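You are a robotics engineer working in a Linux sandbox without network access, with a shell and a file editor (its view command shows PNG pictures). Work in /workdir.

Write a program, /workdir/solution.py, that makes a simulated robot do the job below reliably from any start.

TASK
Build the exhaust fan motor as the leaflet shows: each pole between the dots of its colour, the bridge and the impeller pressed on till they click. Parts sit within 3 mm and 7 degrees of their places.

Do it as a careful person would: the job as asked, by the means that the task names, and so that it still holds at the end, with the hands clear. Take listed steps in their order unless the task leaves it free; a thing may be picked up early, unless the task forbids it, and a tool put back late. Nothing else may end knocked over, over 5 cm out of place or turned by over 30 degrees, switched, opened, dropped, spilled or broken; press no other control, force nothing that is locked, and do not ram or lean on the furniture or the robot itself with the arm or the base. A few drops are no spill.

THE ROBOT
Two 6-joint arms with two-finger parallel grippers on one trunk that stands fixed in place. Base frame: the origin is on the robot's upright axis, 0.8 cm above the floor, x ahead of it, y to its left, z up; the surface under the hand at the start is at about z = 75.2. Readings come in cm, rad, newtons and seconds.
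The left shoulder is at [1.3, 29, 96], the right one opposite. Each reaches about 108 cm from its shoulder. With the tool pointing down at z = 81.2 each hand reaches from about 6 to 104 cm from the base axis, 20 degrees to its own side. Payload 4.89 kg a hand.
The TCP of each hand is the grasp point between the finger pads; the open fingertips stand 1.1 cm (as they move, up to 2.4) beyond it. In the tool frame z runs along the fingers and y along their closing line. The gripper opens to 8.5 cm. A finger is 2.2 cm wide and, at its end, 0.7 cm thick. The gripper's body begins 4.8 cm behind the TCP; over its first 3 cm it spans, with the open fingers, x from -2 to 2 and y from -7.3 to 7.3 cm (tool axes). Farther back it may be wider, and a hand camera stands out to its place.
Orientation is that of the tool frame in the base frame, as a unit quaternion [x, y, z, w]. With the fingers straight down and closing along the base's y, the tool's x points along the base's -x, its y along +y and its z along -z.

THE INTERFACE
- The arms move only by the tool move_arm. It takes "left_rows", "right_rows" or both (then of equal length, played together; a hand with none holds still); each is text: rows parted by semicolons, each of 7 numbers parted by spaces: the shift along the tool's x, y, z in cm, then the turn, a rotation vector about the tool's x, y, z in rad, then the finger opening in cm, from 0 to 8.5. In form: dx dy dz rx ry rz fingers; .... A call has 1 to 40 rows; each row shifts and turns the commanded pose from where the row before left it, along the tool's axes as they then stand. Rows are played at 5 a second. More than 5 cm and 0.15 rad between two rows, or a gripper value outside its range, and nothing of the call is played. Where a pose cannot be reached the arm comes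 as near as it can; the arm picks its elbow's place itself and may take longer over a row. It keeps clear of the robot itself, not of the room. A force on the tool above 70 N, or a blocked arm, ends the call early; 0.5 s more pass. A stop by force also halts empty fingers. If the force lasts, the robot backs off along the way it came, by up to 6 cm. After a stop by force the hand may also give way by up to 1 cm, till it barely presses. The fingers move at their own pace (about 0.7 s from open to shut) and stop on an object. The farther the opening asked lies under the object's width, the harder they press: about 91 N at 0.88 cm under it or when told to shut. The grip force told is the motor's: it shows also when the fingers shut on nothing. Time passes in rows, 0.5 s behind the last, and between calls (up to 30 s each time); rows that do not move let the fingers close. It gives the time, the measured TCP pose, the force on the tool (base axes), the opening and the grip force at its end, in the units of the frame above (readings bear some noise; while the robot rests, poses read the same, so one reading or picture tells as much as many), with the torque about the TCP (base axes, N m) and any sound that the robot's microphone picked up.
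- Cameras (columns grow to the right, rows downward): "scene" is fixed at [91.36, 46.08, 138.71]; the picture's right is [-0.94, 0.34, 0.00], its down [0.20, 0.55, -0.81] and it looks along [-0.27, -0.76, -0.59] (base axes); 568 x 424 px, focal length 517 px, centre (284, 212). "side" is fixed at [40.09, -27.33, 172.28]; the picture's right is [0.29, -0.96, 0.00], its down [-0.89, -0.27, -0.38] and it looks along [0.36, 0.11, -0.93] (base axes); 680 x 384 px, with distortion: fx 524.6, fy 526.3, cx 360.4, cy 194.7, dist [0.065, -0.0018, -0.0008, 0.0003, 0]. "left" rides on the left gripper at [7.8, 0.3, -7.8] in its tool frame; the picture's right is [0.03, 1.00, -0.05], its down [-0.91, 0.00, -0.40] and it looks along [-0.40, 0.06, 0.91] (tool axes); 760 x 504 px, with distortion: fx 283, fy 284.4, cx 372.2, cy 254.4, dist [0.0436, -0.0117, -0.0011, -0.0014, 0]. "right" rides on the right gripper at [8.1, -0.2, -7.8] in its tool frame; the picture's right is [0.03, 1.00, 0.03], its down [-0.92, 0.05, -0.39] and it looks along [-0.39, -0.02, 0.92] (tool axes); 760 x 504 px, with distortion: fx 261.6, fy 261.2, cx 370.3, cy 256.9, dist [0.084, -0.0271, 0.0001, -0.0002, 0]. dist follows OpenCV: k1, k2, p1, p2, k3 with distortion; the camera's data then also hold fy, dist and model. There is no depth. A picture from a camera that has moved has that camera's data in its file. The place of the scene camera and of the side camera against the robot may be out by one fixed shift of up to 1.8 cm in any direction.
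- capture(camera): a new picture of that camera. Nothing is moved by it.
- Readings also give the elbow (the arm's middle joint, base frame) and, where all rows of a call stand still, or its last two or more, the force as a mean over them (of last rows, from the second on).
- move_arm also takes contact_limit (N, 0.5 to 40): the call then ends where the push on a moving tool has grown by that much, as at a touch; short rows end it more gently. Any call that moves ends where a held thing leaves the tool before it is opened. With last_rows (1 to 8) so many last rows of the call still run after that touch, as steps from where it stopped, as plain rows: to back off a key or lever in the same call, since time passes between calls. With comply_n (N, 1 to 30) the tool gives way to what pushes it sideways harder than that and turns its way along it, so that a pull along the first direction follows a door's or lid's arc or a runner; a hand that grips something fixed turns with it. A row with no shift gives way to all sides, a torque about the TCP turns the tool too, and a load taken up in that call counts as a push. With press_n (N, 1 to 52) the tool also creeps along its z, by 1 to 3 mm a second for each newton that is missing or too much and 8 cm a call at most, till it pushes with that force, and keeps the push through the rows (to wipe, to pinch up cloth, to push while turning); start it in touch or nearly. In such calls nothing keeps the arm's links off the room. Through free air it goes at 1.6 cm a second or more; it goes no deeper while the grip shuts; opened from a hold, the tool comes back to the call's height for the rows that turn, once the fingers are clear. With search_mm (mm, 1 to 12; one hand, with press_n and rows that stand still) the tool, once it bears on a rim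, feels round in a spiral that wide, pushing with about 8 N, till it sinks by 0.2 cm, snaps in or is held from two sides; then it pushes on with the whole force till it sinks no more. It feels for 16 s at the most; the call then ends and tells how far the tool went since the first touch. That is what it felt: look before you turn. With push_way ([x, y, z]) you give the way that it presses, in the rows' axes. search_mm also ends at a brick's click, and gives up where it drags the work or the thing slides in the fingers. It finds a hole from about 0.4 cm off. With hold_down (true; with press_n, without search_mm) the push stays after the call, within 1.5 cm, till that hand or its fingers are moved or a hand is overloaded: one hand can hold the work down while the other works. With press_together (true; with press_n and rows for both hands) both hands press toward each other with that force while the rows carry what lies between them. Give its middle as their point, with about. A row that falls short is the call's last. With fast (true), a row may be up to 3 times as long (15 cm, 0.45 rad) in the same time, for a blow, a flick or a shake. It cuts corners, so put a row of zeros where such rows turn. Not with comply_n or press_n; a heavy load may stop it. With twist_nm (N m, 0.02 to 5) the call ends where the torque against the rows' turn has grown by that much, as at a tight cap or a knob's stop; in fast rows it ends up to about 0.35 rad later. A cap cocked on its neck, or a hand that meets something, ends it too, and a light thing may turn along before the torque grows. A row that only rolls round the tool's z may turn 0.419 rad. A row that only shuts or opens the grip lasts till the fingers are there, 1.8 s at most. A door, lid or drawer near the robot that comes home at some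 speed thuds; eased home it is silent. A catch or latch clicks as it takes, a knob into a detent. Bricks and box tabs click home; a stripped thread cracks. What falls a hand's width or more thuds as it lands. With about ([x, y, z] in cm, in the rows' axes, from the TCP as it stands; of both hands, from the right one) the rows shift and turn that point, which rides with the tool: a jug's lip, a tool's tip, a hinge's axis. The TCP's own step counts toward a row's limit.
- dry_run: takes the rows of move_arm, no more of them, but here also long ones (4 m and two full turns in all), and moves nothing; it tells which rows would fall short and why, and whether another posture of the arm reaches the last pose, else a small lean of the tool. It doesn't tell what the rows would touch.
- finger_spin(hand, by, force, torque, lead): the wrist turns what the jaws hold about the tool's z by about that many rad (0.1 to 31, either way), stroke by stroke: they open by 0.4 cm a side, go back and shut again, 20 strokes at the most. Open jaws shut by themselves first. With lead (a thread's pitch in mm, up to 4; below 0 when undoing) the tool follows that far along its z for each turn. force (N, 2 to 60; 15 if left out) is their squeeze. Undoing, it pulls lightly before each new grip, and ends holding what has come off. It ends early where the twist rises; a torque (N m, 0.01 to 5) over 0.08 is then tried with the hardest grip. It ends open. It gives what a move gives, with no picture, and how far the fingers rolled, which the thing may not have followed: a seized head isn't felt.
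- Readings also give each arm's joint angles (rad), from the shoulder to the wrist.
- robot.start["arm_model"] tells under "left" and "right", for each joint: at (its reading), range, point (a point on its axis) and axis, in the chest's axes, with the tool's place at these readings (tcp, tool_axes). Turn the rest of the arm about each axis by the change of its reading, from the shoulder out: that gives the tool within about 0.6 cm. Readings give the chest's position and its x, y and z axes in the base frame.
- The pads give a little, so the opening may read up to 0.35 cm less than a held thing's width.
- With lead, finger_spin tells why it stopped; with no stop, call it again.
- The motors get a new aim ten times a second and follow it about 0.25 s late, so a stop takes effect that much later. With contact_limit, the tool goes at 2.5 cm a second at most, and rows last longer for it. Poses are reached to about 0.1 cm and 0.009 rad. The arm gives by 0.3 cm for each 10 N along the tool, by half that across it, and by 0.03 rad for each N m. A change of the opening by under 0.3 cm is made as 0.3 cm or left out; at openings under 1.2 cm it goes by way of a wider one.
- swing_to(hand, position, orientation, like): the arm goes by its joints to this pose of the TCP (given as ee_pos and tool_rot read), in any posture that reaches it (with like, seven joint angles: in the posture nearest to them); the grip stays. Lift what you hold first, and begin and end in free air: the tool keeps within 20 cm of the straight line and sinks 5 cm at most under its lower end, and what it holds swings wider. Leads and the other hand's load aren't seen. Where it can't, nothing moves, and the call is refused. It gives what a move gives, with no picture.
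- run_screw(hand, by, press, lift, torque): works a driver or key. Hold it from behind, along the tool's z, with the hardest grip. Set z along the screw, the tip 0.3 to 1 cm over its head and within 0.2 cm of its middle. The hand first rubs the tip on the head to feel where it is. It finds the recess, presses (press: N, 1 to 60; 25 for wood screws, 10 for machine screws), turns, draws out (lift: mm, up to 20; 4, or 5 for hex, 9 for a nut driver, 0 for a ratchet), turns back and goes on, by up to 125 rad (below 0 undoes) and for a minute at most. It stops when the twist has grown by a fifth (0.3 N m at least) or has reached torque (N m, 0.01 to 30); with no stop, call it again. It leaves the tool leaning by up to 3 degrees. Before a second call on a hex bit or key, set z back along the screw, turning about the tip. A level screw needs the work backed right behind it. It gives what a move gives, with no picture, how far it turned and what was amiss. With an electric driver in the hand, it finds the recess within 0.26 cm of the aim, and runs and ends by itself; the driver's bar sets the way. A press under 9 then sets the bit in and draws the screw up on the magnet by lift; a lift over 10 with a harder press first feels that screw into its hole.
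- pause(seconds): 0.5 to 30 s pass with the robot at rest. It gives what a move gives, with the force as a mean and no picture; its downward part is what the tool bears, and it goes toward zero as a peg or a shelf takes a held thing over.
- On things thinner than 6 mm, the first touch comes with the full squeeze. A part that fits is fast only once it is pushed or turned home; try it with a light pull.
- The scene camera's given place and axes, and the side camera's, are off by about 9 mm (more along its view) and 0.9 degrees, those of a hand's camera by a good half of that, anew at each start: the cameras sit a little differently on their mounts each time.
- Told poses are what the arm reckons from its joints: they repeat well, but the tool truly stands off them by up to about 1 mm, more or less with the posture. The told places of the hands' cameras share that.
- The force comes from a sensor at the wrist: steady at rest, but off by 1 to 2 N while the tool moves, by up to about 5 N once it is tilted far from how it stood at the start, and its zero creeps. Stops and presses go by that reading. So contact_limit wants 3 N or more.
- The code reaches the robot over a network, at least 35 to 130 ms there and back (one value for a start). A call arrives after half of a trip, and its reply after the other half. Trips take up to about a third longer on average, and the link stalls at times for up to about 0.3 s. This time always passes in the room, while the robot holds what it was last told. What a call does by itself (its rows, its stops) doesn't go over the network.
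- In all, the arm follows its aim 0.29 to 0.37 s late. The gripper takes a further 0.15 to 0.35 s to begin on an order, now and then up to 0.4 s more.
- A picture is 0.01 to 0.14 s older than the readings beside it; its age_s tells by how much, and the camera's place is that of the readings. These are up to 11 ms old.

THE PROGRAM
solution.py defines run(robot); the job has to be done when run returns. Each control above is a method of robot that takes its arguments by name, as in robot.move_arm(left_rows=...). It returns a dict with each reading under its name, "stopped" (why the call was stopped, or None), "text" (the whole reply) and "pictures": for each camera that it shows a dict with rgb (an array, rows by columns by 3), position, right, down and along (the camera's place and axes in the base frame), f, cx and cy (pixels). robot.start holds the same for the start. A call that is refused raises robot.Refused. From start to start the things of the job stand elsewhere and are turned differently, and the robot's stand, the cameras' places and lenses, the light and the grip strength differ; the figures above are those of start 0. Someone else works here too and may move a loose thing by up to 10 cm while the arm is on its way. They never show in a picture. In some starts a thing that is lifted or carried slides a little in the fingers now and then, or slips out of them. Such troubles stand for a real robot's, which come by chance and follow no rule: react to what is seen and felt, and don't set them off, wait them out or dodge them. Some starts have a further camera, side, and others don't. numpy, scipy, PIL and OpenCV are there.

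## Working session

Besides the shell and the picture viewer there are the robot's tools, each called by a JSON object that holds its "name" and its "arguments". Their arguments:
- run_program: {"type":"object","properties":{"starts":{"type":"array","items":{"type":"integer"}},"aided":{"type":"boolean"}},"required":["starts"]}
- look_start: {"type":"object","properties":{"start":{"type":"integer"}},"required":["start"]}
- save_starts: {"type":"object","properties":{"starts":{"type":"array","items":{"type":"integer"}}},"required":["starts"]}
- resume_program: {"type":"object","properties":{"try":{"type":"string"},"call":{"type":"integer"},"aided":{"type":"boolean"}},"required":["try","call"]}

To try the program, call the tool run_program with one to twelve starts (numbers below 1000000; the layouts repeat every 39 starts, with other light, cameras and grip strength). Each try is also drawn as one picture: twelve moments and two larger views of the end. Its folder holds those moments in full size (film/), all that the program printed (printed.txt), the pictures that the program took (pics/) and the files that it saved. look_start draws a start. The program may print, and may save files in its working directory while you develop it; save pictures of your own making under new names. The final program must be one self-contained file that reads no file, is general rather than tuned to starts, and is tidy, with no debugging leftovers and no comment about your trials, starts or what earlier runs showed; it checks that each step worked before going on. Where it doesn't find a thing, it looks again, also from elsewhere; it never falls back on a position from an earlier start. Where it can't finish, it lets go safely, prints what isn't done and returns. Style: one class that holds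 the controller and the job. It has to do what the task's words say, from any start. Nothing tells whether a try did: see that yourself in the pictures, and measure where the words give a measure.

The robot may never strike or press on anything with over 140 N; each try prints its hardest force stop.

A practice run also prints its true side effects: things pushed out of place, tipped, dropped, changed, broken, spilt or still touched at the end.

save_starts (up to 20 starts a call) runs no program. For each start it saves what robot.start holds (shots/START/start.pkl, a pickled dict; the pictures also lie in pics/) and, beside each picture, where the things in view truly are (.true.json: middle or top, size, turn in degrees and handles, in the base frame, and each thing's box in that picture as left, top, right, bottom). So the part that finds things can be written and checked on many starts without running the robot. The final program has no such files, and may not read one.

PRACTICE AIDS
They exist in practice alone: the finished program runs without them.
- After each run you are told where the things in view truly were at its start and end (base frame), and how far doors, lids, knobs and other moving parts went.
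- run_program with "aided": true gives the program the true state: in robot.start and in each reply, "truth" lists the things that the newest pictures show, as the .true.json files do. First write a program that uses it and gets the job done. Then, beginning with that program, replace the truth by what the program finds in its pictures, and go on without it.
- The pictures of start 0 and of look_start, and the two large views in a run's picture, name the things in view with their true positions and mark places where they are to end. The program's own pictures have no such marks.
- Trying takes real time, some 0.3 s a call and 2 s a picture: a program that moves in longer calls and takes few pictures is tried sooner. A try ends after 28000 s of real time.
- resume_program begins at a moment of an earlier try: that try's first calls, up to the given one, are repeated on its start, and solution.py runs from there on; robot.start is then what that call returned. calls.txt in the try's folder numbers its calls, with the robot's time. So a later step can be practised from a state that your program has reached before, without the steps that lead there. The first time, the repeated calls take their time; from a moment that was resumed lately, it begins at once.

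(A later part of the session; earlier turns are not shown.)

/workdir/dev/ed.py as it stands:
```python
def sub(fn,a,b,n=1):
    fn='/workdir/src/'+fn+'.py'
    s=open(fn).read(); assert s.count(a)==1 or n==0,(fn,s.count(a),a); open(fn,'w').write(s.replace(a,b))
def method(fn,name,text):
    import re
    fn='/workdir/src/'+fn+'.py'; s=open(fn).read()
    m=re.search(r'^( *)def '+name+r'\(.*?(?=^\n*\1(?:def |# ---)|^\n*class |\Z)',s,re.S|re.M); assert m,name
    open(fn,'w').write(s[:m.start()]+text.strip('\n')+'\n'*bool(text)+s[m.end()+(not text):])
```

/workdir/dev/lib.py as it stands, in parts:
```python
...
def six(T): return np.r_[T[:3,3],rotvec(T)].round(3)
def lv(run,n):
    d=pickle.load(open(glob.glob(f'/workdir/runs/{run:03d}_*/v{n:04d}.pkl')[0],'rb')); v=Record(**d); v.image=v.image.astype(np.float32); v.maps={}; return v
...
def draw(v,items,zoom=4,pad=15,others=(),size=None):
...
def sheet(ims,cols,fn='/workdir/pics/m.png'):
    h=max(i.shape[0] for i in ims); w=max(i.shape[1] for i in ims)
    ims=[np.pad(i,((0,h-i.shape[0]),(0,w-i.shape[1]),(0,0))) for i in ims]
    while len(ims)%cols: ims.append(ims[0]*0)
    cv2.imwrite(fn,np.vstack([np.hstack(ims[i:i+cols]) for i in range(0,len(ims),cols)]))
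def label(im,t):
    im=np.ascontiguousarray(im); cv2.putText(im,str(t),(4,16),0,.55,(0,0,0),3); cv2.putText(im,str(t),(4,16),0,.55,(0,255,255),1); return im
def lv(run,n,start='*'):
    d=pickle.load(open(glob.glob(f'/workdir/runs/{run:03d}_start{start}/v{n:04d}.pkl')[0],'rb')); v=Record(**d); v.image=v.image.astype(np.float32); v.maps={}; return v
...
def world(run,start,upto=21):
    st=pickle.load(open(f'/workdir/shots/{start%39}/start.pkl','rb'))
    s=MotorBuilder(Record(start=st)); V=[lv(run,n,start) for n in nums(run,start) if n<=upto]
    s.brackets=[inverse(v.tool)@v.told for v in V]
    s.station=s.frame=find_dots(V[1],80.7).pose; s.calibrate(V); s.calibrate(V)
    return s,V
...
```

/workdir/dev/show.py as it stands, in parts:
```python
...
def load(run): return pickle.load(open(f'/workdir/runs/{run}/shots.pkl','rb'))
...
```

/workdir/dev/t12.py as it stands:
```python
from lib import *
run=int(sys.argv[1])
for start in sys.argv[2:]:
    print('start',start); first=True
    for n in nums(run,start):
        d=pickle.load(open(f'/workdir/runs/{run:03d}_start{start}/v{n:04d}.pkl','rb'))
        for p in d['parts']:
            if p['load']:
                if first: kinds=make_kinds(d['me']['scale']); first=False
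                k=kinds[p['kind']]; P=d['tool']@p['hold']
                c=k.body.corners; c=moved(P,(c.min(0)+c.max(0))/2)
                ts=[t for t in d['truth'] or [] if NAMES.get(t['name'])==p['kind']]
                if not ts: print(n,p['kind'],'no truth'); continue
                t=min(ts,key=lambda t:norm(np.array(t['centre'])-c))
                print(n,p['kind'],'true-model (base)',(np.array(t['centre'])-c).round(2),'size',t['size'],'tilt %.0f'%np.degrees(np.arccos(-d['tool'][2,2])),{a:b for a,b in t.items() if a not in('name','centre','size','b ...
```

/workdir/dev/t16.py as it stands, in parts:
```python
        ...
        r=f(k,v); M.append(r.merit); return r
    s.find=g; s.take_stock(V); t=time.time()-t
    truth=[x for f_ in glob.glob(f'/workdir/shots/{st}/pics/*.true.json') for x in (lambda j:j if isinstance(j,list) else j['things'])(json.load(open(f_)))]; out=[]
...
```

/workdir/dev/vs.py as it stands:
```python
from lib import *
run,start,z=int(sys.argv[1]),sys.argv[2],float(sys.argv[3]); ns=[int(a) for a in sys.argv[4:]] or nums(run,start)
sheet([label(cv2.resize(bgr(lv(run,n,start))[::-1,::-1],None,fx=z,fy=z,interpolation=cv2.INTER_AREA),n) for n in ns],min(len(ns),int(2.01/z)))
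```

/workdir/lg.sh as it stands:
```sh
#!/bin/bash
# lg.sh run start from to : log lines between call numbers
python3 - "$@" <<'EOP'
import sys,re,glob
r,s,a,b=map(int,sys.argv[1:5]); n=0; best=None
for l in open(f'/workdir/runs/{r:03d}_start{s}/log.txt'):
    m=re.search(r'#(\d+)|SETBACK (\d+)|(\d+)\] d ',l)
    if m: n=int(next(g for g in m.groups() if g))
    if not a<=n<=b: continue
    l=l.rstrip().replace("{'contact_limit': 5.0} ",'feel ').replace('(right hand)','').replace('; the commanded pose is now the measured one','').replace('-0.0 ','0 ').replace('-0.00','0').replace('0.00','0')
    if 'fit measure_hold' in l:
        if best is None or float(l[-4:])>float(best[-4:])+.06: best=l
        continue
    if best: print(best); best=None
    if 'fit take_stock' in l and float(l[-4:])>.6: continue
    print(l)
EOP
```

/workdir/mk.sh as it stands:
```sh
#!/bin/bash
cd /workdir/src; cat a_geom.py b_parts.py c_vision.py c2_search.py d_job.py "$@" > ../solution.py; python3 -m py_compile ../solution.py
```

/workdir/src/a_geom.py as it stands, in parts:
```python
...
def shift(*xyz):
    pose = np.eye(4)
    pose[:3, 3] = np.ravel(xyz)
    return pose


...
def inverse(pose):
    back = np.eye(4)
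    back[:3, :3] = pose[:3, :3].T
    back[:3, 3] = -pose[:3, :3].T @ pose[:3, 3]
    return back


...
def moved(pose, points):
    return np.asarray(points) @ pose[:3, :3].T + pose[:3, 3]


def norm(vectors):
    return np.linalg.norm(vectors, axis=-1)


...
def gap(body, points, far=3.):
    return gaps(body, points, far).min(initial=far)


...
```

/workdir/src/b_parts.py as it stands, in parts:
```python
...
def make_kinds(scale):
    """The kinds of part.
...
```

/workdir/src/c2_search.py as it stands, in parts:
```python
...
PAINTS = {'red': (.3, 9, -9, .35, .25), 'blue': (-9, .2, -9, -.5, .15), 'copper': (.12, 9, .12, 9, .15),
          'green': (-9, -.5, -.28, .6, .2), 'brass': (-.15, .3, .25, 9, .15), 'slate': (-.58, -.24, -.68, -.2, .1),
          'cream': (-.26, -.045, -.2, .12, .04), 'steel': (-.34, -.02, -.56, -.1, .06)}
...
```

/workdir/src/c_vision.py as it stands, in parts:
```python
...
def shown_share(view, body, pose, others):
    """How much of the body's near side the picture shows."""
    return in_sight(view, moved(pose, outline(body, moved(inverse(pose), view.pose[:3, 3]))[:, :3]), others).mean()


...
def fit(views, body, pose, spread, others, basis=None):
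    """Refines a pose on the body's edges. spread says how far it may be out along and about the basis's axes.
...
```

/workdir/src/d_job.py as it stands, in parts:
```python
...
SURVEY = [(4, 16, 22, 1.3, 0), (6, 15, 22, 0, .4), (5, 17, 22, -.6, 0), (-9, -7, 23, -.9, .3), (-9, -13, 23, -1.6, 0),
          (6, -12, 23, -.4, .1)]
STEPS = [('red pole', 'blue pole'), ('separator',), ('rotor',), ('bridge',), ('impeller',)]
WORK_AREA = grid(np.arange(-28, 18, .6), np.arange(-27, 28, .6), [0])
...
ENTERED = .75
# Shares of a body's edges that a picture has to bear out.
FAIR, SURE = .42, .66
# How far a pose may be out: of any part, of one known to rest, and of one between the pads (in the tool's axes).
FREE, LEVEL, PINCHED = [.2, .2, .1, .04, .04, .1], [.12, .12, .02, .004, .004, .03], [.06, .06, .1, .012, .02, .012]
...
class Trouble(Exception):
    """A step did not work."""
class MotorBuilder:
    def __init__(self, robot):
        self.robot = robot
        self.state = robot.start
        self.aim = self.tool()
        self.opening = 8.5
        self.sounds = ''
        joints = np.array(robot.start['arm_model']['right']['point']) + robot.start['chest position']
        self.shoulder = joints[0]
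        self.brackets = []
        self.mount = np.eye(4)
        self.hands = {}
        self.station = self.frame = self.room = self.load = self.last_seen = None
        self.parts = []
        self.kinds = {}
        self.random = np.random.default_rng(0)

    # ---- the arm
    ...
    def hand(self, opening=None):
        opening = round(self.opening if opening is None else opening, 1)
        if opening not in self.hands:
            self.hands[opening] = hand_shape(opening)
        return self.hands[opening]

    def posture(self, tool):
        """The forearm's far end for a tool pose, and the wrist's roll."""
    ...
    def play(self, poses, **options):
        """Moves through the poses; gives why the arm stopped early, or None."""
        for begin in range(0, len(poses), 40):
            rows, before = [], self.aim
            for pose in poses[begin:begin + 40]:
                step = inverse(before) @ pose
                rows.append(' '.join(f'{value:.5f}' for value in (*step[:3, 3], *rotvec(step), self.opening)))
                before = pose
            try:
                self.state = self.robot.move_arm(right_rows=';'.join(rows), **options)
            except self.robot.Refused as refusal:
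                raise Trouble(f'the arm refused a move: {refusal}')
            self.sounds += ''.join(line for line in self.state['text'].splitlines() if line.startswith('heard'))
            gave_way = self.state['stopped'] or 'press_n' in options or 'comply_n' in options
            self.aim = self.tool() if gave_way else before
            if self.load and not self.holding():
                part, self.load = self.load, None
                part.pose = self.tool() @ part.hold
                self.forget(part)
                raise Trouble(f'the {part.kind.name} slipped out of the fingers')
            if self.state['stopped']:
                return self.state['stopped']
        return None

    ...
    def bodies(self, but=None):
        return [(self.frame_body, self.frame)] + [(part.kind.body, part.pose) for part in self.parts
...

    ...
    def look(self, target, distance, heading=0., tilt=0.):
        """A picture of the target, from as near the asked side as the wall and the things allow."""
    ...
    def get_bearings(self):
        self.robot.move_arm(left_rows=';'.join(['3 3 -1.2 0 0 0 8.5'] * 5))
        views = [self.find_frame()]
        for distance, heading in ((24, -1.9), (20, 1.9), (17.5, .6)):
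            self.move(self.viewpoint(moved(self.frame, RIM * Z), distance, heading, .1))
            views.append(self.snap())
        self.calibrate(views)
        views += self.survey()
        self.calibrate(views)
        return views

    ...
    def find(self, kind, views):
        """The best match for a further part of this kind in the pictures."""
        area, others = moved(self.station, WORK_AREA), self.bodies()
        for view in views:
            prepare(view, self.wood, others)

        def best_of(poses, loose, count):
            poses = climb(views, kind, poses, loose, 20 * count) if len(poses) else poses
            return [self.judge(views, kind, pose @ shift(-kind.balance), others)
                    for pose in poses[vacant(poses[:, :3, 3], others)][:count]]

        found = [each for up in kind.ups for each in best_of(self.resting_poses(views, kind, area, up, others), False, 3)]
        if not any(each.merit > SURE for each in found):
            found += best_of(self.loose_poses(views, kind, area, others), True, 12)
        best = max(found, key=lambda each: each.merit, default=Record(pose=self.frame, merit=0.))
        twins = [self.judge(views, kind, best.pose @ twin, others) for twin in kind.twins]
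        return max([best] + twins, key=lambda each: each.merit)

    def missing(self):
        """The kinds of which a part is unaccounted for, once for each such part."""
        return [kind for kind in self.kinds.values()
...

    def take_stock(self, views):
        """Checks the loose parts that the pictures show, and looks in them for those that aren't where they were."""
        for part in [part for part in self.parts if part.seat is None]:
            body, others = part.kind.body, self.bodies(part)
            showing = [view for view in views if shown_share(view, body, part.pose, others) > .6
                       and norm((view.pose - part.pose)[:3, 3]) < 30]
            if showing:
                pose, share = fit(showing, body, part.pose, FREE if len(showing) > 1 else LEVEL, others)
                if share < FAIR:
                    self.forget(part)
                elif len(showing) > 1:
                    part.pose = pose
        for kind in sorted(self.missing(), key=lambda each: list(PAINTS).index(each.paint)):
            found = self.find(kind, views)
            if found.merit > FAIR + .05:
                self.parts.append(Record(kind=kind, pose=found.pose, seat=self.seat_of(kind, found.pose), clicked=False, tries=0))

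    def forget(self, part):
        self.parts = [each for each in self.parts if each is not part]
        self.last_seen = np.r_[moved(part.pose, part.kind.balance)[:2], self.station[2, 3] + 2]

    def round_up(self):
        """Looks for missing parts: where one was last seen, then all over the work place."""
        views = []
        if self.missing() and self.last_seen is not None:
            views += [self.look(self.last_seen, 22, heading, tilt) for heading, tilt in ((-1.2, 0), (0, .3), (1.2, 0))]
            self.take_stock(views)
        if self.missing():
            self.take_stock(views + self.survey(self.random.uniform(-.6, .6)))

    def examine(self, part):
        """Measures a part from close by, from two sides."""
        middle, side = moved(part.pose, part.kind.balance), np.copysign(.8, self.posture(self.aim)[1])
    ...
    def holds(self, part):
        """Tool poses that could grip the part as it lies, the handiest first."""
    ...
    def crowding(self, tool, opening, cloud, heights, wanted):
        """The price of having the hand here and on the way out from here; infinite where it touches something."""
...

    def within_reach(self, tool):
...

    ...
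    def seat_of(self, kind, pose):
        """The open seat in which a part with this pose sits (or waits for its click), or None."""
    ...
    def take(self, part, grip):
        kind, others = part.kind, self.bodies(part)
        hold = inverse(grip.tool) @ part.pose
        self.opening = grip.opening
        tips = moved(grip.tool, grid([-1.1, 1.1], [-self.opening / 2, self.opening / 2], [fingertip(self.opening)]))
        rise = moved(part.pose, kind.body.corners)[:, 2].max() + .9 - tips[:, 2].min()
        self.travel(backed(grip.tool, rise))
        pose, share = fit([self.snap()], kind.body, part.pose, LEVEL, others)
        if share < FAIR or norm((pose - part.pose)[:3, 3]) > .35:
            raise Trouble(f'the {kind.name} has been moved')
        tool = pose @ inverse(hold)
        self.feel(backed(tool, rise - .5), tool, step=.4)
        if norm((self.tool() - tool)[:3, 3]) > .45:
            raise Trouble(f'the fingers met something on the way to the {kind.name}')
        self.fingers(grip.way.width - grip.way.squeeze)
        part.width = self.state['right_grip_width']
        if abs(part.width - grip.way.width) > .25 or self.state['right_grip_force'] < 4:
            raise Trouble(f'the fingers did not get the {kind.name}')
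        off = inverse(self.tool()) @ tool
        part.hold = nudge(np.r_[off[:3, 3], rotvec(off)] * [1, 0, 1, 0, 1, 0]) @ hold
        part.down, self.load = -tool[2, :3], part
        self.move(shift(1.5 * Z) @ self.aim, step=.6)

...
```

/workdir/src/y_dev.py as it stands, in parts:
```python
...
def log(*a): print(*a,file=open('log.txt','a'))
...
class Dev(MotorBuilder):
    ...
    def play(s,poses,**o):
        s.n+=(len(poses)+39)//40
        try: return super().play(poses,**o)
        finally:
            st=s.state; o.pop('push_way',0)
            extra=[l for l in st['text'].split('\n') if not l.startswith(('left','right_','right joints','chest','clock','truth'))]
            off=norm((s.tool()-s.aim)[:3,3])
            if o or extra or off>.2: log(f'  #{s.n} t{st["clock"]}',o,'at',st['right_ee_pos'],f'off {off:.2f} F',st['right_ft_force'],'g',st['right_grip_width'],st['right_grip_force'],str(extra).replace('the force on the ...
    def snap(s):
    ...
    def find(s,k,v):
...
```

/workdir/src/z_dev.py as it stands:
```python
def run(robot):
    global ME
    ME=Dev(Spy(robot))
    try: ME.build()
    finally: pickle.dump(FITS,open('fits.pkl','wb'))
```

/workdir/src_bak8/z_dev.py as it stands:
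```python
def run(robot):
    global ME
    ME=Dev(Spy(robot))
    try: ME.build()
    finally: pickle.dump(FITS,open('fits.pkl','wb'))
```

```bash
cd /workdir/dev && cat > t17.py <<'E'
from lib import *
for st in (2,3,31,24,35,12,18,29,10,23):
    s,V=world(7,st)
    truth=[x for f_ in glob.glob(f'/workdir/shots/{st}/pics/*.true.json') for x in (lambda j:j if isinstance(j,list) else j['things'])(json.load(open(f_)))]
    t=[x for x in truth if 'bridge' in x['name']][0]; k=s.kinds['bridge']
    P=s.station@shift(13.6*s.scale,-2*s.scale,.8*s.scale); P,sh=fit(V,k.body,P,FREE,[]);P,sh=fit(V,k.body,P,FREE,[])
    print(st,(moved(P,.8*s.scale*Z)-t['centre']).round(2),round(sh,2),round(s.scale,3),round(max(t['size'])/17.6,3))
E
python3 t17.py
```

```text
2 [ 0.06 -0.05  0.13] 0.92 1.001 1.0
3 [ 0.   -0.04 -0.41] 0.84 0.972 0.972
31 [ 0.05 -0.03 -0.06] 0.89 1.027 1.028
24 [-0.02 -0.04  0.03] 0.86 0.986 0.983
35 [-0.05  0.03  0.02] 0.82 1.022 1.023
12 [-0.03 -0.02  0.07] 0.87 0.968 0.966
18 [ 0.02 -0.   -0.06] 0.91 0.979 0.977
29 [-0.03 -0.05  0.01] 0.86 1.03 1.028
10 [-0.02  0.04 -0.07] 0.79 1.023 1.023
23 [ 0.09 -0.03  0.05] 0.92 1.032 1.034
```

```bash
cd /workdir/dev && python3 - <<'E'
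from ed import *
J='d_job'
sub(J,"          (6, -12, 23, -.4, .1)]","          (6, -12, 23, -.4, .1)]\nSLANTS = [(0, 0, 24, 1.5, .8), (0, 0, 24, 2.3, .75)]")
sub(J,"# Shares of a body's edges that a picture has to bear out.\nFAIR, SURE = .42, .66\n","""# Shares of a body's edges that pictures have to bear out: to follow it, to be sure of it, and to count as a find.
FAIR, SURE = .42, .66
PROOF = {'red pole': .56, 'blue pole': .56, 'separator': .66, 'rotor': .52, 'bridge': .62, 'impeller': .62}
""")
method(J,'survey','''
    def survey(self, stands, swing=0.):
        """Pictures of several places of the station."""
        self.opening = 8.5
        return [self.look(moved(self.station, [x, y, 2]), distance, heading + swing, tilt)
                for x, y, distance, heading, tilt in stands]
''')
sub(J,"views += self.survey()","views += self.survey(SLANTS + SURVEY)")
sub(J,"if not any(each.merit > SURE for each in found):","if not any(each.merit > PROOF[kind.name] + .06 for each in found):")
method(J,'take_stock','''
    def take_stock(self, views):
        """Checks the loose parts that the pictures show, and looks in them for those that aren't where they were."""
        for part in [part for part in self.parts if part.seat is None]:
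            kind, others = part.kind, self.bodies(part)
            showing = [view for view in views if shown_share(view, kind.body, part.pose, others) > .6
                       and norm((view.pose - part.pose)[:3, 3]) < 30]
            if showing:
                pose, share = fit(showing, kind.body, part.pose, FREE if len(showing) > 1 else LEVEL, others)
                if share < PROOF[kind.name] - .12:
                    self.forget(part)
                elif len(showing) > 1:
                    part.pose = pose
        for kind in sorted(self.missing(), key=lambda each: list(PAINTS).index(each.paint)):
            found = self.find(kind, views)
            if found.merit > PROOF[kind.name] - min(.03 * self.searches, .12):
                seat = self.seat_of(kind, found.pose)
                self.parts.append(Record(kind=kind, pose=found.pose, seat=seat, clicked=False, tries=0))
''')
method(J,'round_up','''
    def round_up(self):
        """Looks for missing parts: where one was last seen, then all over the work place."""
        views = []
        if self.missing() and self.last_seen is not None:
            views += [self.look(self.last_seen, 22, heading, tilt) for heading, tilt in ((-1.2, 0), (0, .3), (1.2, 0))]
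            self.take_stock(views)
        if self.missing():
            self.take_stock(views + self.survey(SURVEY, self.random.uniform(-.6, .6)))
        self.searches = self.searches + 1 if self.missing() else 0
''')
sub(J,"        self.kinds = {}\n","        self.kinds = {}\n        self.searches = 0\n")
sub(J,"""            raise Trouble(f'the fingers did not get the {kind.name}')""","""            self.forget(part)
            raise Trouble(f'the fingers did not get the {kind.name}')""")
sub('y_dev',"if o or extra or off>.2","if o or extra or off>.3")
E
cd ..; ./mk.sh y_dev.py z_dev.py; python3 -c "import solution"
```

```text
(no output)
```

{"name": "run_program", "arguments": {"starts": [31,3,12], "aided": true}}

```text
start 31: the program ran to its end; ended at 670 s after 208 calls; force stops 0; side effects: none; picture: runs/009_start31/film.png
truly, at the start (base frame, cm): red wound pole middle [67.6, -20.7, 78.6], turned -84.0 degrees; fibre separator middle [77.1, -11.5, 79.1], turned -178.0 degrees; blue wound pole middle [66.8, -13.2, 78.6], turned -19.0 degrees; fibre separator middle [73.5, -18.2, 79.1], turned 172.0 degrees; red wound pole middle [58.3, -22.9, 78.6], turned -77.0 degrees; fibre separator middle [75.5, -20.5, 79.1], turned -179.0 degrees; blue wound pole middle [55.9, -15.8, 78.6], turned 54.0 degrees; fibre separator middle [75.7, -22.5, 79.1], turned -170.0 degrees; cage rotor middle [47.2, -51.3, 77.9], turned 92.0 degrees; bearing bridge middle [77.4, -37.9, 78.2], turned -89.0 degrees; green impeller middle [70.5, -54.3, 78.1], turned -179.0 degrees; slot liner middle [83.4, 2.7, 96.0], turned -101.0 degrees; slot liner middle [83.0, 7.7, 96.0], turned -89.0 degrees; right emergency stop head middle [60.1, -2.5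, 78.0], turned to -0.0 degrees (shut 0.0, open 45.0); right emergency stop middle [60.1, -2.5, 77.6], slid to -0.0 (shut 0.0, open 0.5); rusty wound stator middle [66.2, 1.3, 81.7], turned -157.0 degrees
truly, at the end (base frame, cm): red wound pole middle [66.4, -39.2, 79.8], turned -44.0 degrees; fibre separator middle [63.5, -41.0, 80.3], turned 91.0 degrees; blue wound pole middle [60.5, -39.3, 79.8], turned -133.0 degrees; fibre separator middle [63.3, -31.4, 80.3], turned 91.0 degrees; red wound pole middle [60.3, -33.3, 79.8], turned 136.0 degrees; fibre separator middle [58.6, -36.3, 80.3], turned 2.0 degrees; blue wound pole middle [66.3, -33.1, 79.8], turned 47.0 degrees; fibre separator middle [68.2, -36.0, 80.3], turned -179.0 degrees; cage rotor middle [47.2, -51.3, 77.9], turned 92.0 degrees; bearing bridge middle [77.4, -37.9, 78.2], turned -89.0 degrees; green impeller middle [70.5, -54.3, 78.1], turned -179.0 degrees; motor frame middle [63.4, -36.2, 80.5], turned -89.0 degrees; exhaust fan board middle [66.7, -36.1, 76.8], turned -89.0 degrees; right pause button middle [57.2, -5.6, 76.7], slid to -0.0 (shut 0.0, open 0.4); wound stator middle [64.8, 31.8, 89.8], turned 133.0 degrees; right emergency stop head middle [60.1, -2.5, 78.0], turned to -0.0 degrees (shut 0.0, open 45.0)
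truly, parts that move: right emergency stop head turns from 0 (shut) to 45 (open) degrees: -0 at the start, -0 to -0 on the way, -0 at the end; right emergency stop slides from 0 (shut) to 5 (open) mm: -0 at the start, -0 to -0 on the way, -0 at the end; right start button slides from 0 (shut) to 4 (open) mm: -0 at the start, -0 to -0 on the way, -0 at the end; right pause button slides from 0 (shut) to 4 (open) mm: -0 at the start, -0 to -0 on the way, -0 at the end
Setback: the rotor cannot be gripped as it lies.
  at call 157
Setback: the rotor cannot be gripped as it lies.
  at call 163
Setback: the rotor cannot be gripped as it lies.
  at call 169
Setback: the rotor cannot be gripped as it lies.
  at call 175
Setback: the rotor cannot be gripped as it lies.
  at call 181
Setback: the rotor cannot be gripped as it lies.
  at call 187
Setback: the rotor cannot be gripped as it lies.
  at call 193
Setback: the rotor cannot be gripped as it lies.
  at call 199
Setback: the rotor cannot be gripped as it lies.
  at call 205
Stopped: a step could not be finished.
Not done: 1 x rotor not in place; 1 x bridge not in place; 1 x impeller not in place.

start 3: the program ran to its end; ended at 657 s after 289 calls; force stops 0; side effects: none; picture: runs/009_start3/film.png
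truly, at the start (base frame, cm): red wound pole middle [82.4, -12.8, 78.7], turned 61.0 degrees; fibre separator middle [90.7, -5.9, 79.2], turned 177.0 degrees; blue wound pole middle [75.4, -4.9, 78.7], turned -75.0 degrees; fibre separator middle [88.1, -8.2, 79.2], turned -177.0 degrees; red wound pole middle [73.5, -16.5, 78.7], turned -172.0 degrees; fibre separator middle [91.0, -12.9, 79.2], turned -160.0 degrees; blue wound pole middle [80.3, -8.2, 78.7], turned 51.0 degrees; fibre separator middle [91.3, -16.0, 79.2], turned -167.0 degrees; cage rotor middle [66.1, -44.9, 78.0], turned -74.0 degrees; bearing bridge middle [94.2, -27.8, 78.3], turned -84.0 degrees; green impeller middle [88.8, -43.7, 78.2], turned -174.0 degrees; right start button middle [72.3, 8.8, 76.9], slid to -0.0 (shut 0.0, open 0.4); right emergency stop head middle [75.1, 6.2, 78.3], turned to -0.0 degrees (shut 0.0, open 45.0); right pause button middle [72.4, 3.0, 76.9], slid to -0.0 (shut 0.0, open 0.4); right emergency stop middle [75.1, 6.2, 77.9], slid to -0.0 (shut 0.0, open 0.5); small green screwdriver middle [69.9, 25.2, 76.7], turned 113.0 degrees
truly, at the end (base frame, cm): red wound pole middle [77.8, -24.5, 79.9], turned 141.0 degrees; fibre separator middle [76.3, -27.5, 80.4], turned -175.0 degrees; blue wound pole middle [78.4, -30.3, 79.9], turned -130.0 degrees; fibre separator middle [81.3, -31.7, 80.4], turned 95.0 degrees; red wound pole middle [84.1, -29.6, 79.9], turned -44.0 degrees; fibre separator middle [85.4, -26.7, 80.4], turned 5.0 degrees; blue wound pole middle [83.4, -24.0, 79.9], turned 50.0 degrees; fibre separator middle [80.5, -22.6, 80.4], turned 95.0 degrees; cage rotor middle [80.9, -27.1, 82.1], turned -136.0 degrees; bearing bridge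 middle [80.9, -27.1, 84.0], turned -85.0 degrees; green impeller middle [80.9, -27.2, 86.5], turned -91.0 degrees; motor frame middle [80.9, -27.1, 80.5], turned -85.0 degrees; exhaust fan board middle [83.9, -26.8, 77.0], turned -84.0 degrees; right pause button middle [72.4, 3.0, 76.9], slid to -0.0 (shut 0.0, open 0.4); right emergency stop head middle [75.1, 6.2, 78.3], turned to -0.0 degrees (shut 0.0, open 45.0); right emergency stop middle [75.1, 6.2, 77.9], slid to -0.0 (shut 0.0, open 0.5)
truly, parts that move: right start button slides from 0 (shut) to 4 (open) mm: -0 at the start, -0 to -0 on the way, -0 at the end; right emergency stop head turns from 0 (shut) to 45 (open) degrees: -0 at the start, -0 to -0 on the way, -0 at the end; right pause button slides from 0 (shut) to 4 (open) mm: -0 at the start, -0 to -0 on the way, -0 at the end; right emergency stop slides from 0 (shut) to 5 (open) mm: -0 at the start, -0 to -0 on the way, -0 at the end
Setback: the red pole slipped out of the fingers.
  at call 89
Setback: the separator slipped out of the fingers.
  at call 139
Setback: the separator is no longer where it was.
  at call 206
The motor is built.

start 12: the program ran to its end; ended at 632 s after 248 calls; force stops 0; side effects: none; picture: runs/009_start12/film.png
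truly, at the start (base frame, cm): red wound pole middle [83.7, -21.3, 79.2], turned 164.0 degrees; fibre separator middle [94.2, -10.1, 79.6], turned -169.0 degrees; blue wound pole middle [74.7, -19.6, 79.2], turned 161.0 degrees; fibre separator middle [93.4, -14.8, 79.6], turned -178.0 degrees; red wound pole middle [83.1, -10.3, 79.2], turned 47.0 degrees; fibre separator middle [93.1, -16.5, 79.6], turned -176.0 degrees; blue wound pole middle [74.4, -11.9, 79.2], turned -72.0 degrees; fibre separator middle [93.7, -21.7, 79.6], turned -178.0 degrees; cage rotor middle [73.2, -47.3, 81.1], turned 32.0 degrees; bearing bridge middle [95.5, -34.6, 78.8], turned -88.0 degrees; green impeller middle [89.2, -50.2, 78.7], turned -178.0 degrees; right start button middle [75.9, 3.2, 77.4], slid to -0.0 (shut 0.0, open 0.4); right pause button middle [75.6, -2.6, 77.4], slid to -0.0 (shut 0.0, open 0.4); right emergency stop head middle [78.5, 0.5, 78.8], turned to -0.0 degrees (shut 0.0, open 45.0); small green screwdriver middle [74.1, 16.4, 77.1], turned 81.0 degrees; right emergency stop middle [78.5, 0.5, 78.3], slid to -0.0 (shut 0.0, open 0.5)
truly, at the end (base frame, cm): red wound pole middle [85.2, -35.9, 80.3], turned -43.0 degrees; fibre separator middle [82.2, -28.7, 80.8], turned 92.0 degrees; blue wound pole middle [85.0, -30.2, 80.3], turned 47.0 degrees; fibre separator middle [77.8, -33.3, 80.8], turned -178.0 degrees; red wound pole middle [79.4, -30.5, 80.3], turned 137.0 degrees; fibre separator middle [86.9, -33.0, 80.8], turned -178.0 degrees; blue wound pole middle [79.5, -36.1, 80.3], turned -133.0 degrees; fibre separator middle [82.5, -37.8, 80.8], turned 92.0 degrees; cage rotor middle [82.3, -33.2, 82.5], turned 68.0 degrees; bearing bridge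 middle [82.3, -33.2, 84.4], turned -88.0 degrees; green impeller middle [82.3, -33.3, 86.9], turned -94.0 degrees; motor frame middle [82.3, -33.2, 80.9], turned -88.0 degrees; exhaust fan board middle [85.4, -33.1, 77.5], turned -88.0 degrees; right pause button middle [75.6, -2.6, 77.4], slid to -0.0 (shut 0.0, open 0.4); right emergency stop head middle [78.5, 0.5, 78.8], turned to -0.0 degrees (shut 0.0, open 45.0); right emergency stop middle [78.5, 0.5, 78.3], slid to -0.0 (shut 0.0, open 0.5)
truly, parts that move: right start button slides from 0 (shut) to 4 (open) mm: -0 at the start, -0 to -0 on the way, -0 at the end; right pause button slides from 0 (shut) to 4 (open) mm: -0 at the start, -0 to -0 on the way, -0 at the end; right emergency stop head turns from 0 (shut) to 45 (open) degrees: -0 at the start, -0 to -0 on the way, -0 at the end; right emergency stop slides from 0 (shut) to 5 (open) mm: -0 at the start, -0 to -0 on the way, -0 at the end
Setback: the blue pole slipped out of the fingers.
  at call 47
Setback: the blue pole is no longer where it was.
  at call 75
Setback: the separator is no longer where it was.
  at call 145
The motor is built.
```

```bash
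cd /workdir && cat > sm.sh <<'E'
#!/bin/bash
# sm.sh run start [from to]: only the notable lines
python3 - "$@" <<'EOP'
import sys,re
r,s=map(int,sys.argv[1:3]); a,b=map(int,sys.argv[3:5]) if len(sys.argv)>3 else (0,9999); n=0; best=None; errs=0
def nums(l): return [float(x) for x in re.findall(r'-?\d+\.\d+',l)]
for l in open(f'/workdir/runs/{r:03d}_start{s}/log.txt'):
    m=re.search(r'#(\d+)|SETBACK (\d+)|(\d+)\] d ',l)
    if m: n=int(next(g for g in m.groups() if g))
    if not a<=n<=b: continue
    l=l.rstrip().replace("{'contact_limit': 5.0} ",'feel ').replace('(right hand)','').replace('; the commanded pose is now the measured one','')
    v=nums(l); show=False
    if 'fit measure_hold' in l:
        if best is None: best=[l,[]]
        best[1].append(v[-1]); continue
    if best:
        if max(best[1])>best[1][0]+.02 or best[1][0]<.5: print('   hold',re.search(r'hold (.*?\])',best[0])[1],best[1])
        best=None
    if '!!' in l or 'heard' in l and 'snap' not in l or 'left the tool' in l: show=True
    elif '== take' in l: errs=0; show=float(re.search(r' c([\d.]+)',l)[1])>2.9; last=l
    elif '   find' in l: show=n>30 or v[-1]<.62
    elif '   fit' in l: show=v[-1]<.58 or max(map(abs,v[:3]))>.2
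    elif '   err' in l: errs+=1; show=abs(v[2])>.25 or max(map(abs,v[:2]))>.13
    elif '  seated' in l: show='None' in l or max(map(abs,v[:2]))>.17
    elif 'snap' in l: show=True
    elif 'search' in l: show=True
    if show: print(l.replace('-0.0 ','0 ').replace('-0.00','0').replace('0.00','0')[:220])
EOP
E
chmod +x sm.sh; for s in 31 3 12; do echo "--- $s"; ./sm.sh 9 $s | grep -v "cannot be gripped"; done
```

```text
--- 31
   fit take_stock red pole [27, 29] d -0.01 0.02 0.08 / -0.1 0.1 0.2 share 0.57
== take separator #125 from 12.56 15.35 0.01 / -0.5 -0.4 -0.7 seat 2 c5.0 w2.26 o3.5 tip[-0.   0.4  4.4] t0/1 r-1.5/1.4
   fit take_stock rotor [155, 157] d 0.02 0.01 0.03 / 0.6 0 0.0 share 0.49
   fit take_stock rotor [161, 163] d 0 -0.04 0.04 / 0.0 -0.1 0 share 0.45
   fit take_stock rotor [167, 169] d 0.01 0.01 -0.01 / 0.0 -0.2 0 share 0.48
   fit take_stock rotor [179, 181] d -0.02 -0.07 0 / -0.5 0.4 0.0 share 0.48
   fit take_stock rotor [185, 187] d 0.01 0.05 -0.01 / 0.6 -0.3 0 share 0.56
   fit take_stock rotor [191, 193] d 0 0.01 0.03 / 0.1 0.1 0.0 share 0.52
   fit take_stock rotor [197, 199] d -0.03 0.05 0.02 / 0.6 0.5 0.0 share 0.57
   fit take_stock rotor [203, 205] d 0 -0.07 0.01 / -0.6 0.1 0.0 share 0.49
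--- 3
   fit take_stock separator [27] d 0.04 -0.01 0 / 0 0.0 -0.7 share 0.42
   fit take_stock separator [45] d 0.08 0.01 0.06 / -0.1 -0.5 0.2 share 0.19
   find separator in 2: 11.47 10.10 -0.04 / -0.1 0.0 7.1 merit 0.62 2s
   find separator in 3: 11.46 10.09 -0.03 / -0.1 -0.1 6.8 merit 0.81 1s
   fit take_stock separator [81, 83] d -0.07 -0.04 -0.01 / -0.2 0.2 -0.5 share 0.50
   find separator in 2: 16.27 21.51 0.17 / 7.5 -75.0 10.0 merit 0.59 2s
  #89 t215.5 {} at [74.84, -17.67, 93.84] off 0 F [-0.3, 0.6, -0.2] g 1.08 0.1 ['heard: thud', 'stopped in row 6 : the held thing left the tool']
!! SETBACK 89 the red pole slipped out of the fingers
   find red pole in 3: -4.10 18.12 0.43 / 50.5 8.7 -153.8 merit 0.65 4s
   find separator in 3: 11.94 20.24 -0.03 / 0.1 -0.8 -8.8 merit 0.91 1s
  #139 t322.7 {} at [88.96, -14.8, 91.4] off 0 F [0.3, 1.0, 0.3] g 0.0 67.4 ['heard: thud', 'stopped in row 6 : the held thing left the tool']
!! SETBACK 139 the separator slipped out of the fingers
   find separator in 3: 17.24 9.84 -0.52 / -70.8 -23.4 61.4 merit 0.78 4s
== take separator #183 from 17.26 9.85 -0.52 / -70.0 -25.1 58.9 seat 0 c13.8 w2.14 o3.3 tip[ 0.  -0.5  4.4] t47/25 r0.5/-1.5
   hold separator [190] [0.67, 0.6, 0.73, 0.7, 0.47, 0.34, 0.27, 0.68, 0.68, 0.5, 0.59, 0.6, 0.49]
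   err -0.07 0 1.04 / -0.1 0.1 0.2
   hold separator [195] [0.57, 0.49, 0.35, 0.37, 0.37, 0.42, 0.42, 0.62, 0.58, 0.64, 0.53, 0.39, 0.38]
   err 0 -0.03 0.88 / -0.1 -0.1 0.2
  #198 t464.9 {'press_n': 9, 'search_mm': 2} at [85.22, -24.53, 84.56] off 0 F [-0.5, 0.1, 0.5] g 2.11 32.1 ['the right tool went since the first touch: [0.02, 0.21, -1.18]', 'stopped in row 6 : it sank and bears again, 
   err -0.03 -0.13 -0.29 / 0.8 -0.1 -0.0
   fit check_seated separator [202] d 0.06 -0.12 0.02 / 1.7 1.0 0.0 share 0.51
   fit take_stock separator [204, 206] d 0.11 -0.15 0.22 / -1.4 -0.3 -0.2 share 0.52
   find separator in 2: 4.39 0.80 1.10 / -0.9 -0.6 -0.2 merit 0.87 2s
  seated None -0.05 0.25 -0.27 / 1.3 -4.0 -179.9
!! SETBACK 206 the separator is no longer where it was
== take rotor #228 from -11.73 -15.51 1.11 / 7.2 -88.6 7.4 seat 0 c4.4 w0.97 o2.2 tip[-0.4 -0.2  5.4] t52/44 r-0.8/-0.8
  #266 t607.6 {'press_n': 44} at [80.62, -24.43, 86.22] off 0 F [-9.3, -1.6, 44.0] g 0.0 73.9 ['heard: snap']
  #284 t648.5 {'press_n': 30} at [80.43, -27.13, 88.88] off 0 F [-6.7, -0.4, 28.9] g 3.28 64.1 ['heard: snap']
--- 12
   find separator in 6: 11.78 11.06 -0.01 / 0.2 0.2 -0.5 merit 0.71 4s
  #47 t128.0 {} at [75.02, -14.87, 91.16] off 0 F [0.3, -0.3, -0.2] g 1.17 0.0 ['stopped in row 4 : the held thing left the tool']
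!! SETBACK 47 the blue pole slipped out of the fingers
   find blue pole in 3: -7.21 21.78 -0.01 / 0.1 -0.4 -72.7 merit 0.82 1s
   fit take_stock blue pole [57, 59] d -0.02 -0.01 -0.10 / -0.2 -0.2 -0.1 share 0.45
   fit take_stock blue pole [73, 75] d 0.14 0.05 0.03 / 0.4 -0.8 -2.5 share 0.05
   find blue pole in 2: -0.73 18.59 -0.06 / -0.5 -0.2 157.7 merit 0.80 1s
!! SETBACK 75 the blue pole is no longer where it was
   fit take_stock separator [79] d 0.01 0.02 0 / 0.0 0 -0.1 share 0.47
   find separator in 2: 12.69 10.84 0.12 / -0.3 -0.6 0.3 merit 0.72 0s
   hold blue pole [88] [0.52, 0.55, 0.67, 0.6, 0.54, 0.49, 0.47]
   fit take_stock red pole [97] d 0.02 -0.02 0 / 0.0 0.0 -0.4 share 0.52
   fit take_stock separator [95, 97] d -0.05 0.04 0.02 / 0.4 0.0 -0.1 share 0.57
   hold red pole [120] [0.62, 0.67, 0.63, 0.49, 0.45, 0.45, 0.45]
   fit take_stock separator [143, 145] d -0.04 -0.08 0.06 / -2.0 0.6 -0.4 share 0.35
   find separator in 2: 11.79 11.04 4.82 / 179.5 -0.8 1.5 merit 0.70 2s
!! SETBACK 145 the separator is no longer where it was
== take separator #167 from 11.84 17.99 -0.05 / -0.2 -0.3 -0.2 seat 2 c5.4 w2.13 o3.3 tip[0.  0.5 4. ] t16/16 r1.6/1.4
   hold separator [174] [0.95, 0.98, 0.68, 0.77, 0.7, 0.74, 0.45]
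  #224 t581.6 feel at [82.27, -33.26, 85.75] off 0 F [0.2, 0.1, 0.0] g 2.53 27.1 ['heard: snap', "stopped in row 31 : CONTACT"]
  #243 t623.3 {'press_n': 20} at [81.69, -33.17, 89.3] off 0 F [-2.1, -0.3, 20.6] g 3.28 18.8 ['heard: snap']
```

View /workdir/runs/009_start3/film.png

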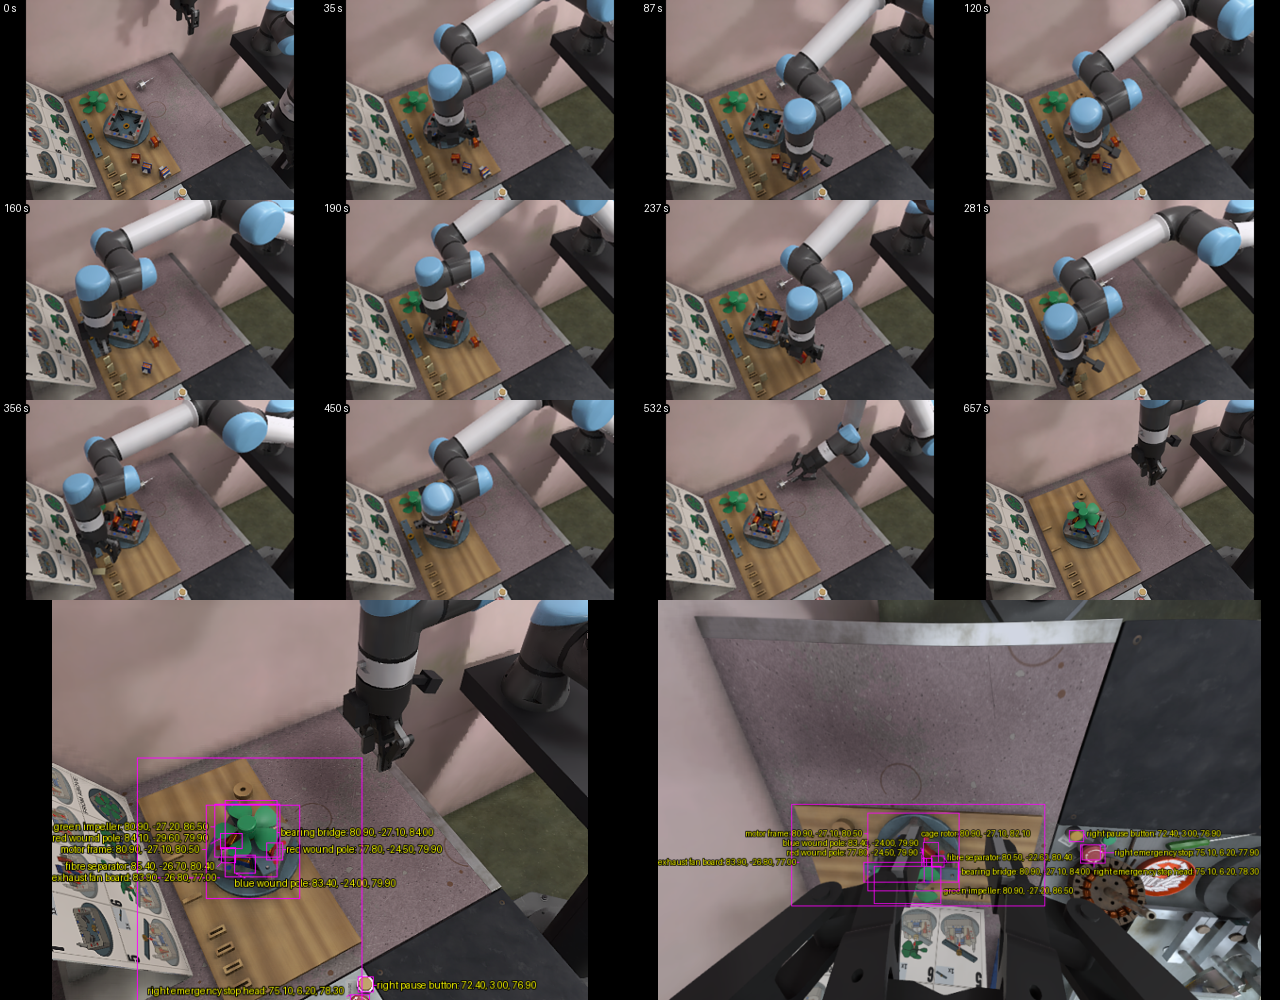

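```bash
cd /workdir && ./lg.sh 9 3 255 290 | grep -v "fit " | cut -c1-170; ./lg.sh 9 12 232 250 | grep -v "fit " | cut -c1-170; cd dev; cat > t14.py <<'E'
from lib import *
def state(run,start,n):
    s,V=world(run,start,25); v=lv(run,n,start)
    s.parts=[Record(**{**p,'kind':s.kinds[p['kind']]}) for p in v.parts]; return s,v
if __name__=='__main__':
    s,v=state(9,31,161); p=[p for p in s.parts if p.kind.name=='rotor'][0]
    print(six(inverse(s.station)@p.pose),(inverse(s.station)@p.pose)[:3,2])
    cloud=s.cloud(p); own=moved(p.pose,np.r_[p.kind.body.skin,p.kind.body.edges[:,:3]]); H=s.holds(p); print(len(H)); c=[0]*4; ok=[]
    for h in H:
        if not s.within_reach(h.tool): c[0]+=1
        elif gap(s.hand(h.way.width+.3),moved(inverse(h.tool),own),.2)<.08: c[1]+=1
        elif s.crowding(h.tool,h.way.width+.6,cloud,(0,1.5),.6)==np.inf: c[2]+=1
        else: c[3]+=1; ok.append(h)
    print(c)
    for h in H[:4]: e,r=s.posture(h.tool); print(moved(inverse(s.station),e),r,norm(e-s.shoulder))
E
python3 t14.py; python3 vs.py 9 31 .66 155 157
```

```text
  #255 t586.4 {'press_n': 20} at [80.92, -27.13, 85.46] off 0 F [-4.5, -0.5, 19.8] g 2.53 73.1 []
  #256 t588.2 {'press_n': 30} at [80.93, -27.15, 85.45] off 0 F [-5.3, 0.7, 29.0] g 2.53 72.3 []
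  #257 t590.1 {'press_n': 2} at [80.86, -27.11, 85.58] off 0 F [0.1, 0.0, 1.4] g 2.53 72.3 []
  seated 0 -0.03 0.05 0.18 / 0.2 0.4 -0.0
  #263 t602.0 feel at [80.59, -24.43, 86.34] off 0 F [-1.5, 1.5, 1.5] g 0.0 58.1 ["stopped in row 19 : CONTACT"]
  #264 t603.8 {'press_n': 25} at [80.66, -24.41, 86.31] off 0 F [-4.1, -0.1, 25.3] g 0.0 74.3 []
  #265 t605.7 {'press_n': 35} at [80.65, -24.41, 86.26] off 0 F [-7.0, -1.0, 34.8] g 0.0 74.0 []
  #266 t607.6 {'press_n': 44} at [80.62, -24.43, 86.22] off 0 F [-9.3, -1.6, 44.0] g 0.0 73.9 ['heard: snap']
  #267 t609.4 {'press_n': 2} at [80.59, -24.41, 86.23] off 0 F [-1.1, 0.8, 1.5] g 0.0 59.1 []
== take impeller #272 from 6.51 -17.26 0.03 / 0 0.2 36.1 seat 0 c2.5 w3.30 o4.5 tip[-0.  -0.1  1.6] t16/16 r1.3/-0.1
  #275 t628.5 feel at [88.91, -43.19, 80.61] off 0.01 F [0.0, 0.2, 0.2] g 4.51 0.0 []
  held 3.28 63.8
  #281 t642.9 feel at [80.45, -27.13, 89.0] off 0 F [-0.2, 1.0, 0.9] g 3.28 63.6 ["stopped in row 19 : CONTACT"]
   err -0.03 -0.07 0.16 / 0 0.2 -0.1
  #282 t644.8 {'press_n': 10} at [80.46, -27.13, 88.99] off 0 F [-1.2, 1.0, 8.1] g 3.28 63.6 []
  #283 t646.7 {'press_n': 20} at [80.48, -27.13, 88.96] off 0 F [-2.8, 0.7, 18.3] g 3.28 64.1 []
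  #284 t648.5 {'press_n': 30} at [80.43, -27.13, 88.88] off 0 F [-6.7, -0.4, 28.9] g 3.28 64.1 ['heard: snap']
  #285 t650.4 {'press_n': 2} at [80.46, -27.14, 88.9] off 0 F [-0.3, 0.5, 1.0] g 3.28 63.7 []
  seated 0 0.07 0.04 0.03 / 0.2 0.2 119.4
== take impeller #232 from 6.49 -17.24 0.05 / 0.0 0.1 36.0 seat 0 c2.5 w3.29 o4.5 tip[-0.  -0.1  1.5] t16/16 r1.2/-0.1
  #235 t604.8 feel at [89.31, -49.59, 81.07] off 0.03 F [0.7, 0.2, 0.8] g 4.49 0.0 []
  held 3.28 18.9
  #241 t619.5 feel at [81.7, -33.21, 89.43] off 0 F [1.0, -0.2, 1.5] g 3.28 19.3 ["stopped in row 19 : CONTACT"]
   err -0.02 0.01 0.16 / -0.2 0.1 0.0
  #242 t621.4 {'press_n': 10} at [81.71, -33.21, 89.4] off 0 F [0.2, -0.2, 9.7] g 3.28 19.3 []
  #243 t623.3 {'press_n': 20} at [81.69, -33.17, 89.3] off 0 F [-2.1, -0.3, 20.6] g 3.28 18.8 ['heard: snap']
  #244 t625.2 {'press_n': 2} at [81.7, -33.17, 89.31] off 0 F [1.1, -0.5, 0.7] g 3.28 18.4 []
  seated 0 0.01 0.02 0.03 / 0.1 0.1 120.2
[-11.693 -14.589   1.313  -1.324  -1.176   1.309] [-0.999 -0.019 -0.028]
3108
[2597, 227, 0, 284]
[-33.19  -22.651  28.027] 2.468355202428265 31.734101331896312
[-33.19  -22.651  28.027] -0.6732374511615281 31.734101331896312
[-32.488 -18.037  26.527] -0.5221789354013537 29.49100700128201
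[-32.488 -18.037  26.527] 2.6194137181884396 29.49100700128201
```

View /workdir/pics/m.png

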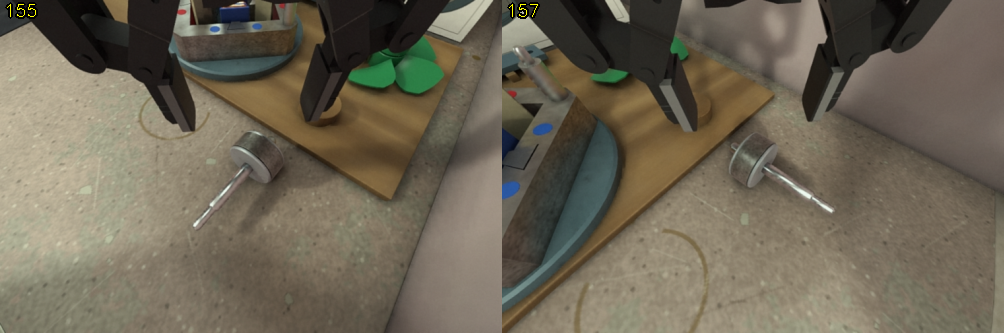

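```bash
cd /workdir/dev && python3 - <<'E'
from lib import *
ims=[]
for start,nm,n in ((3,'separator',27),(3,'separator',45),(3,'separator',81),(3,'separator',83),(12,'separator',79),(12,'separator',143),(12,'separator',145),(12,'blue pole',57),(3,'separator',202),(3,'separator',204),(3,'separator',190),(3,'separator',195)):
    v=lv(9,n,start); k=make_kinds(v.me['scale'])[nm]
    F=[f for f in pickle.load(open(f'/workdir/runs/009_start{start}/fits.pkl','rb')) if f[1]==nm and n in f[2]]
    f=min(F,key=lambda f:f[5]) if n<185 or n>200 else max(F,key=lambda f:f[5])
    ims.append(label(draw(v,[(k.body,f[4])],pad=25,size=330)[::-1,::-1],f'{start} {n} {f[5]:.2f}'))
sheet(ims,4)
E
python3 t12.py 9 3 | cut -c1-150 | sed 's/size.*tilt \([0-9]*\) /t\1 /'
```

```text
start 3
36 blue pole true-model (base) [-0.16 -0.17  0.01] t0 {'tilt': 1, 'foot_top_z': [81.5, 85.4]}
52 red pole true-model (base) [-0.19  0.12  0.06] t0 {'tilt': 1, 'foot_top_z': [81.4, 85.3]}
74 blue pole true-model (base) [0.07 0.13 0.01] t0 {'tilt': 0, 'foot_top_z': [81.5, 85.4]}
108 red pole true-model (base) [ 0.11 -0.06  0.01] t27 {'tilt': 0, 'foot_top_z': [81.4, 85.3]}
124 separator true-model (base) [-0.03 -0.    0.01] t0 {'tilt': 0, 'foot_top_z': [80.3, 85.2]}
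158 separator true-model (base) [0.02 0.   0.03] t0 {'tilt': 0, 'foot_top_z': [80.4, 85.2]}
174 separator true-model (base) [-0.05  0.01  0.05] t8 {'tilt': 1, 'foot_top_z': [80.5, 85.3]}
190 separator true-model (base) [-0.17  0.11  0.01] t25 {'tilt': 176, 'foot_top_z': [80.2, 85.2]}
195 separator true-model (base) [-0.23  0.51  0.13] t25 {'tilt': 175, 'foot_top_z': [80.4, 85.5]}
219 separator true-model (base) [-0.03 -0.04  0.03] t1 {'tilt': 178, 'foot_top_z': [80.3, 85.2]}
235 rotor true-model (base) [-0.01 -0.01 -0.03] t43 {'tilt': 2, 'foot_top_z': [80.6, 90.2]}
251 bridge true-model (base) [0.   0.08 0.02] t0 {'tilt': 1, 'foot_top_z': [88.1, 89.7]}
279 impeller true-model (base) [-0.03 -0.31  0.12] t16 {'tilt': 0, 'foot_top_z': [87.9, 91.0]}
```

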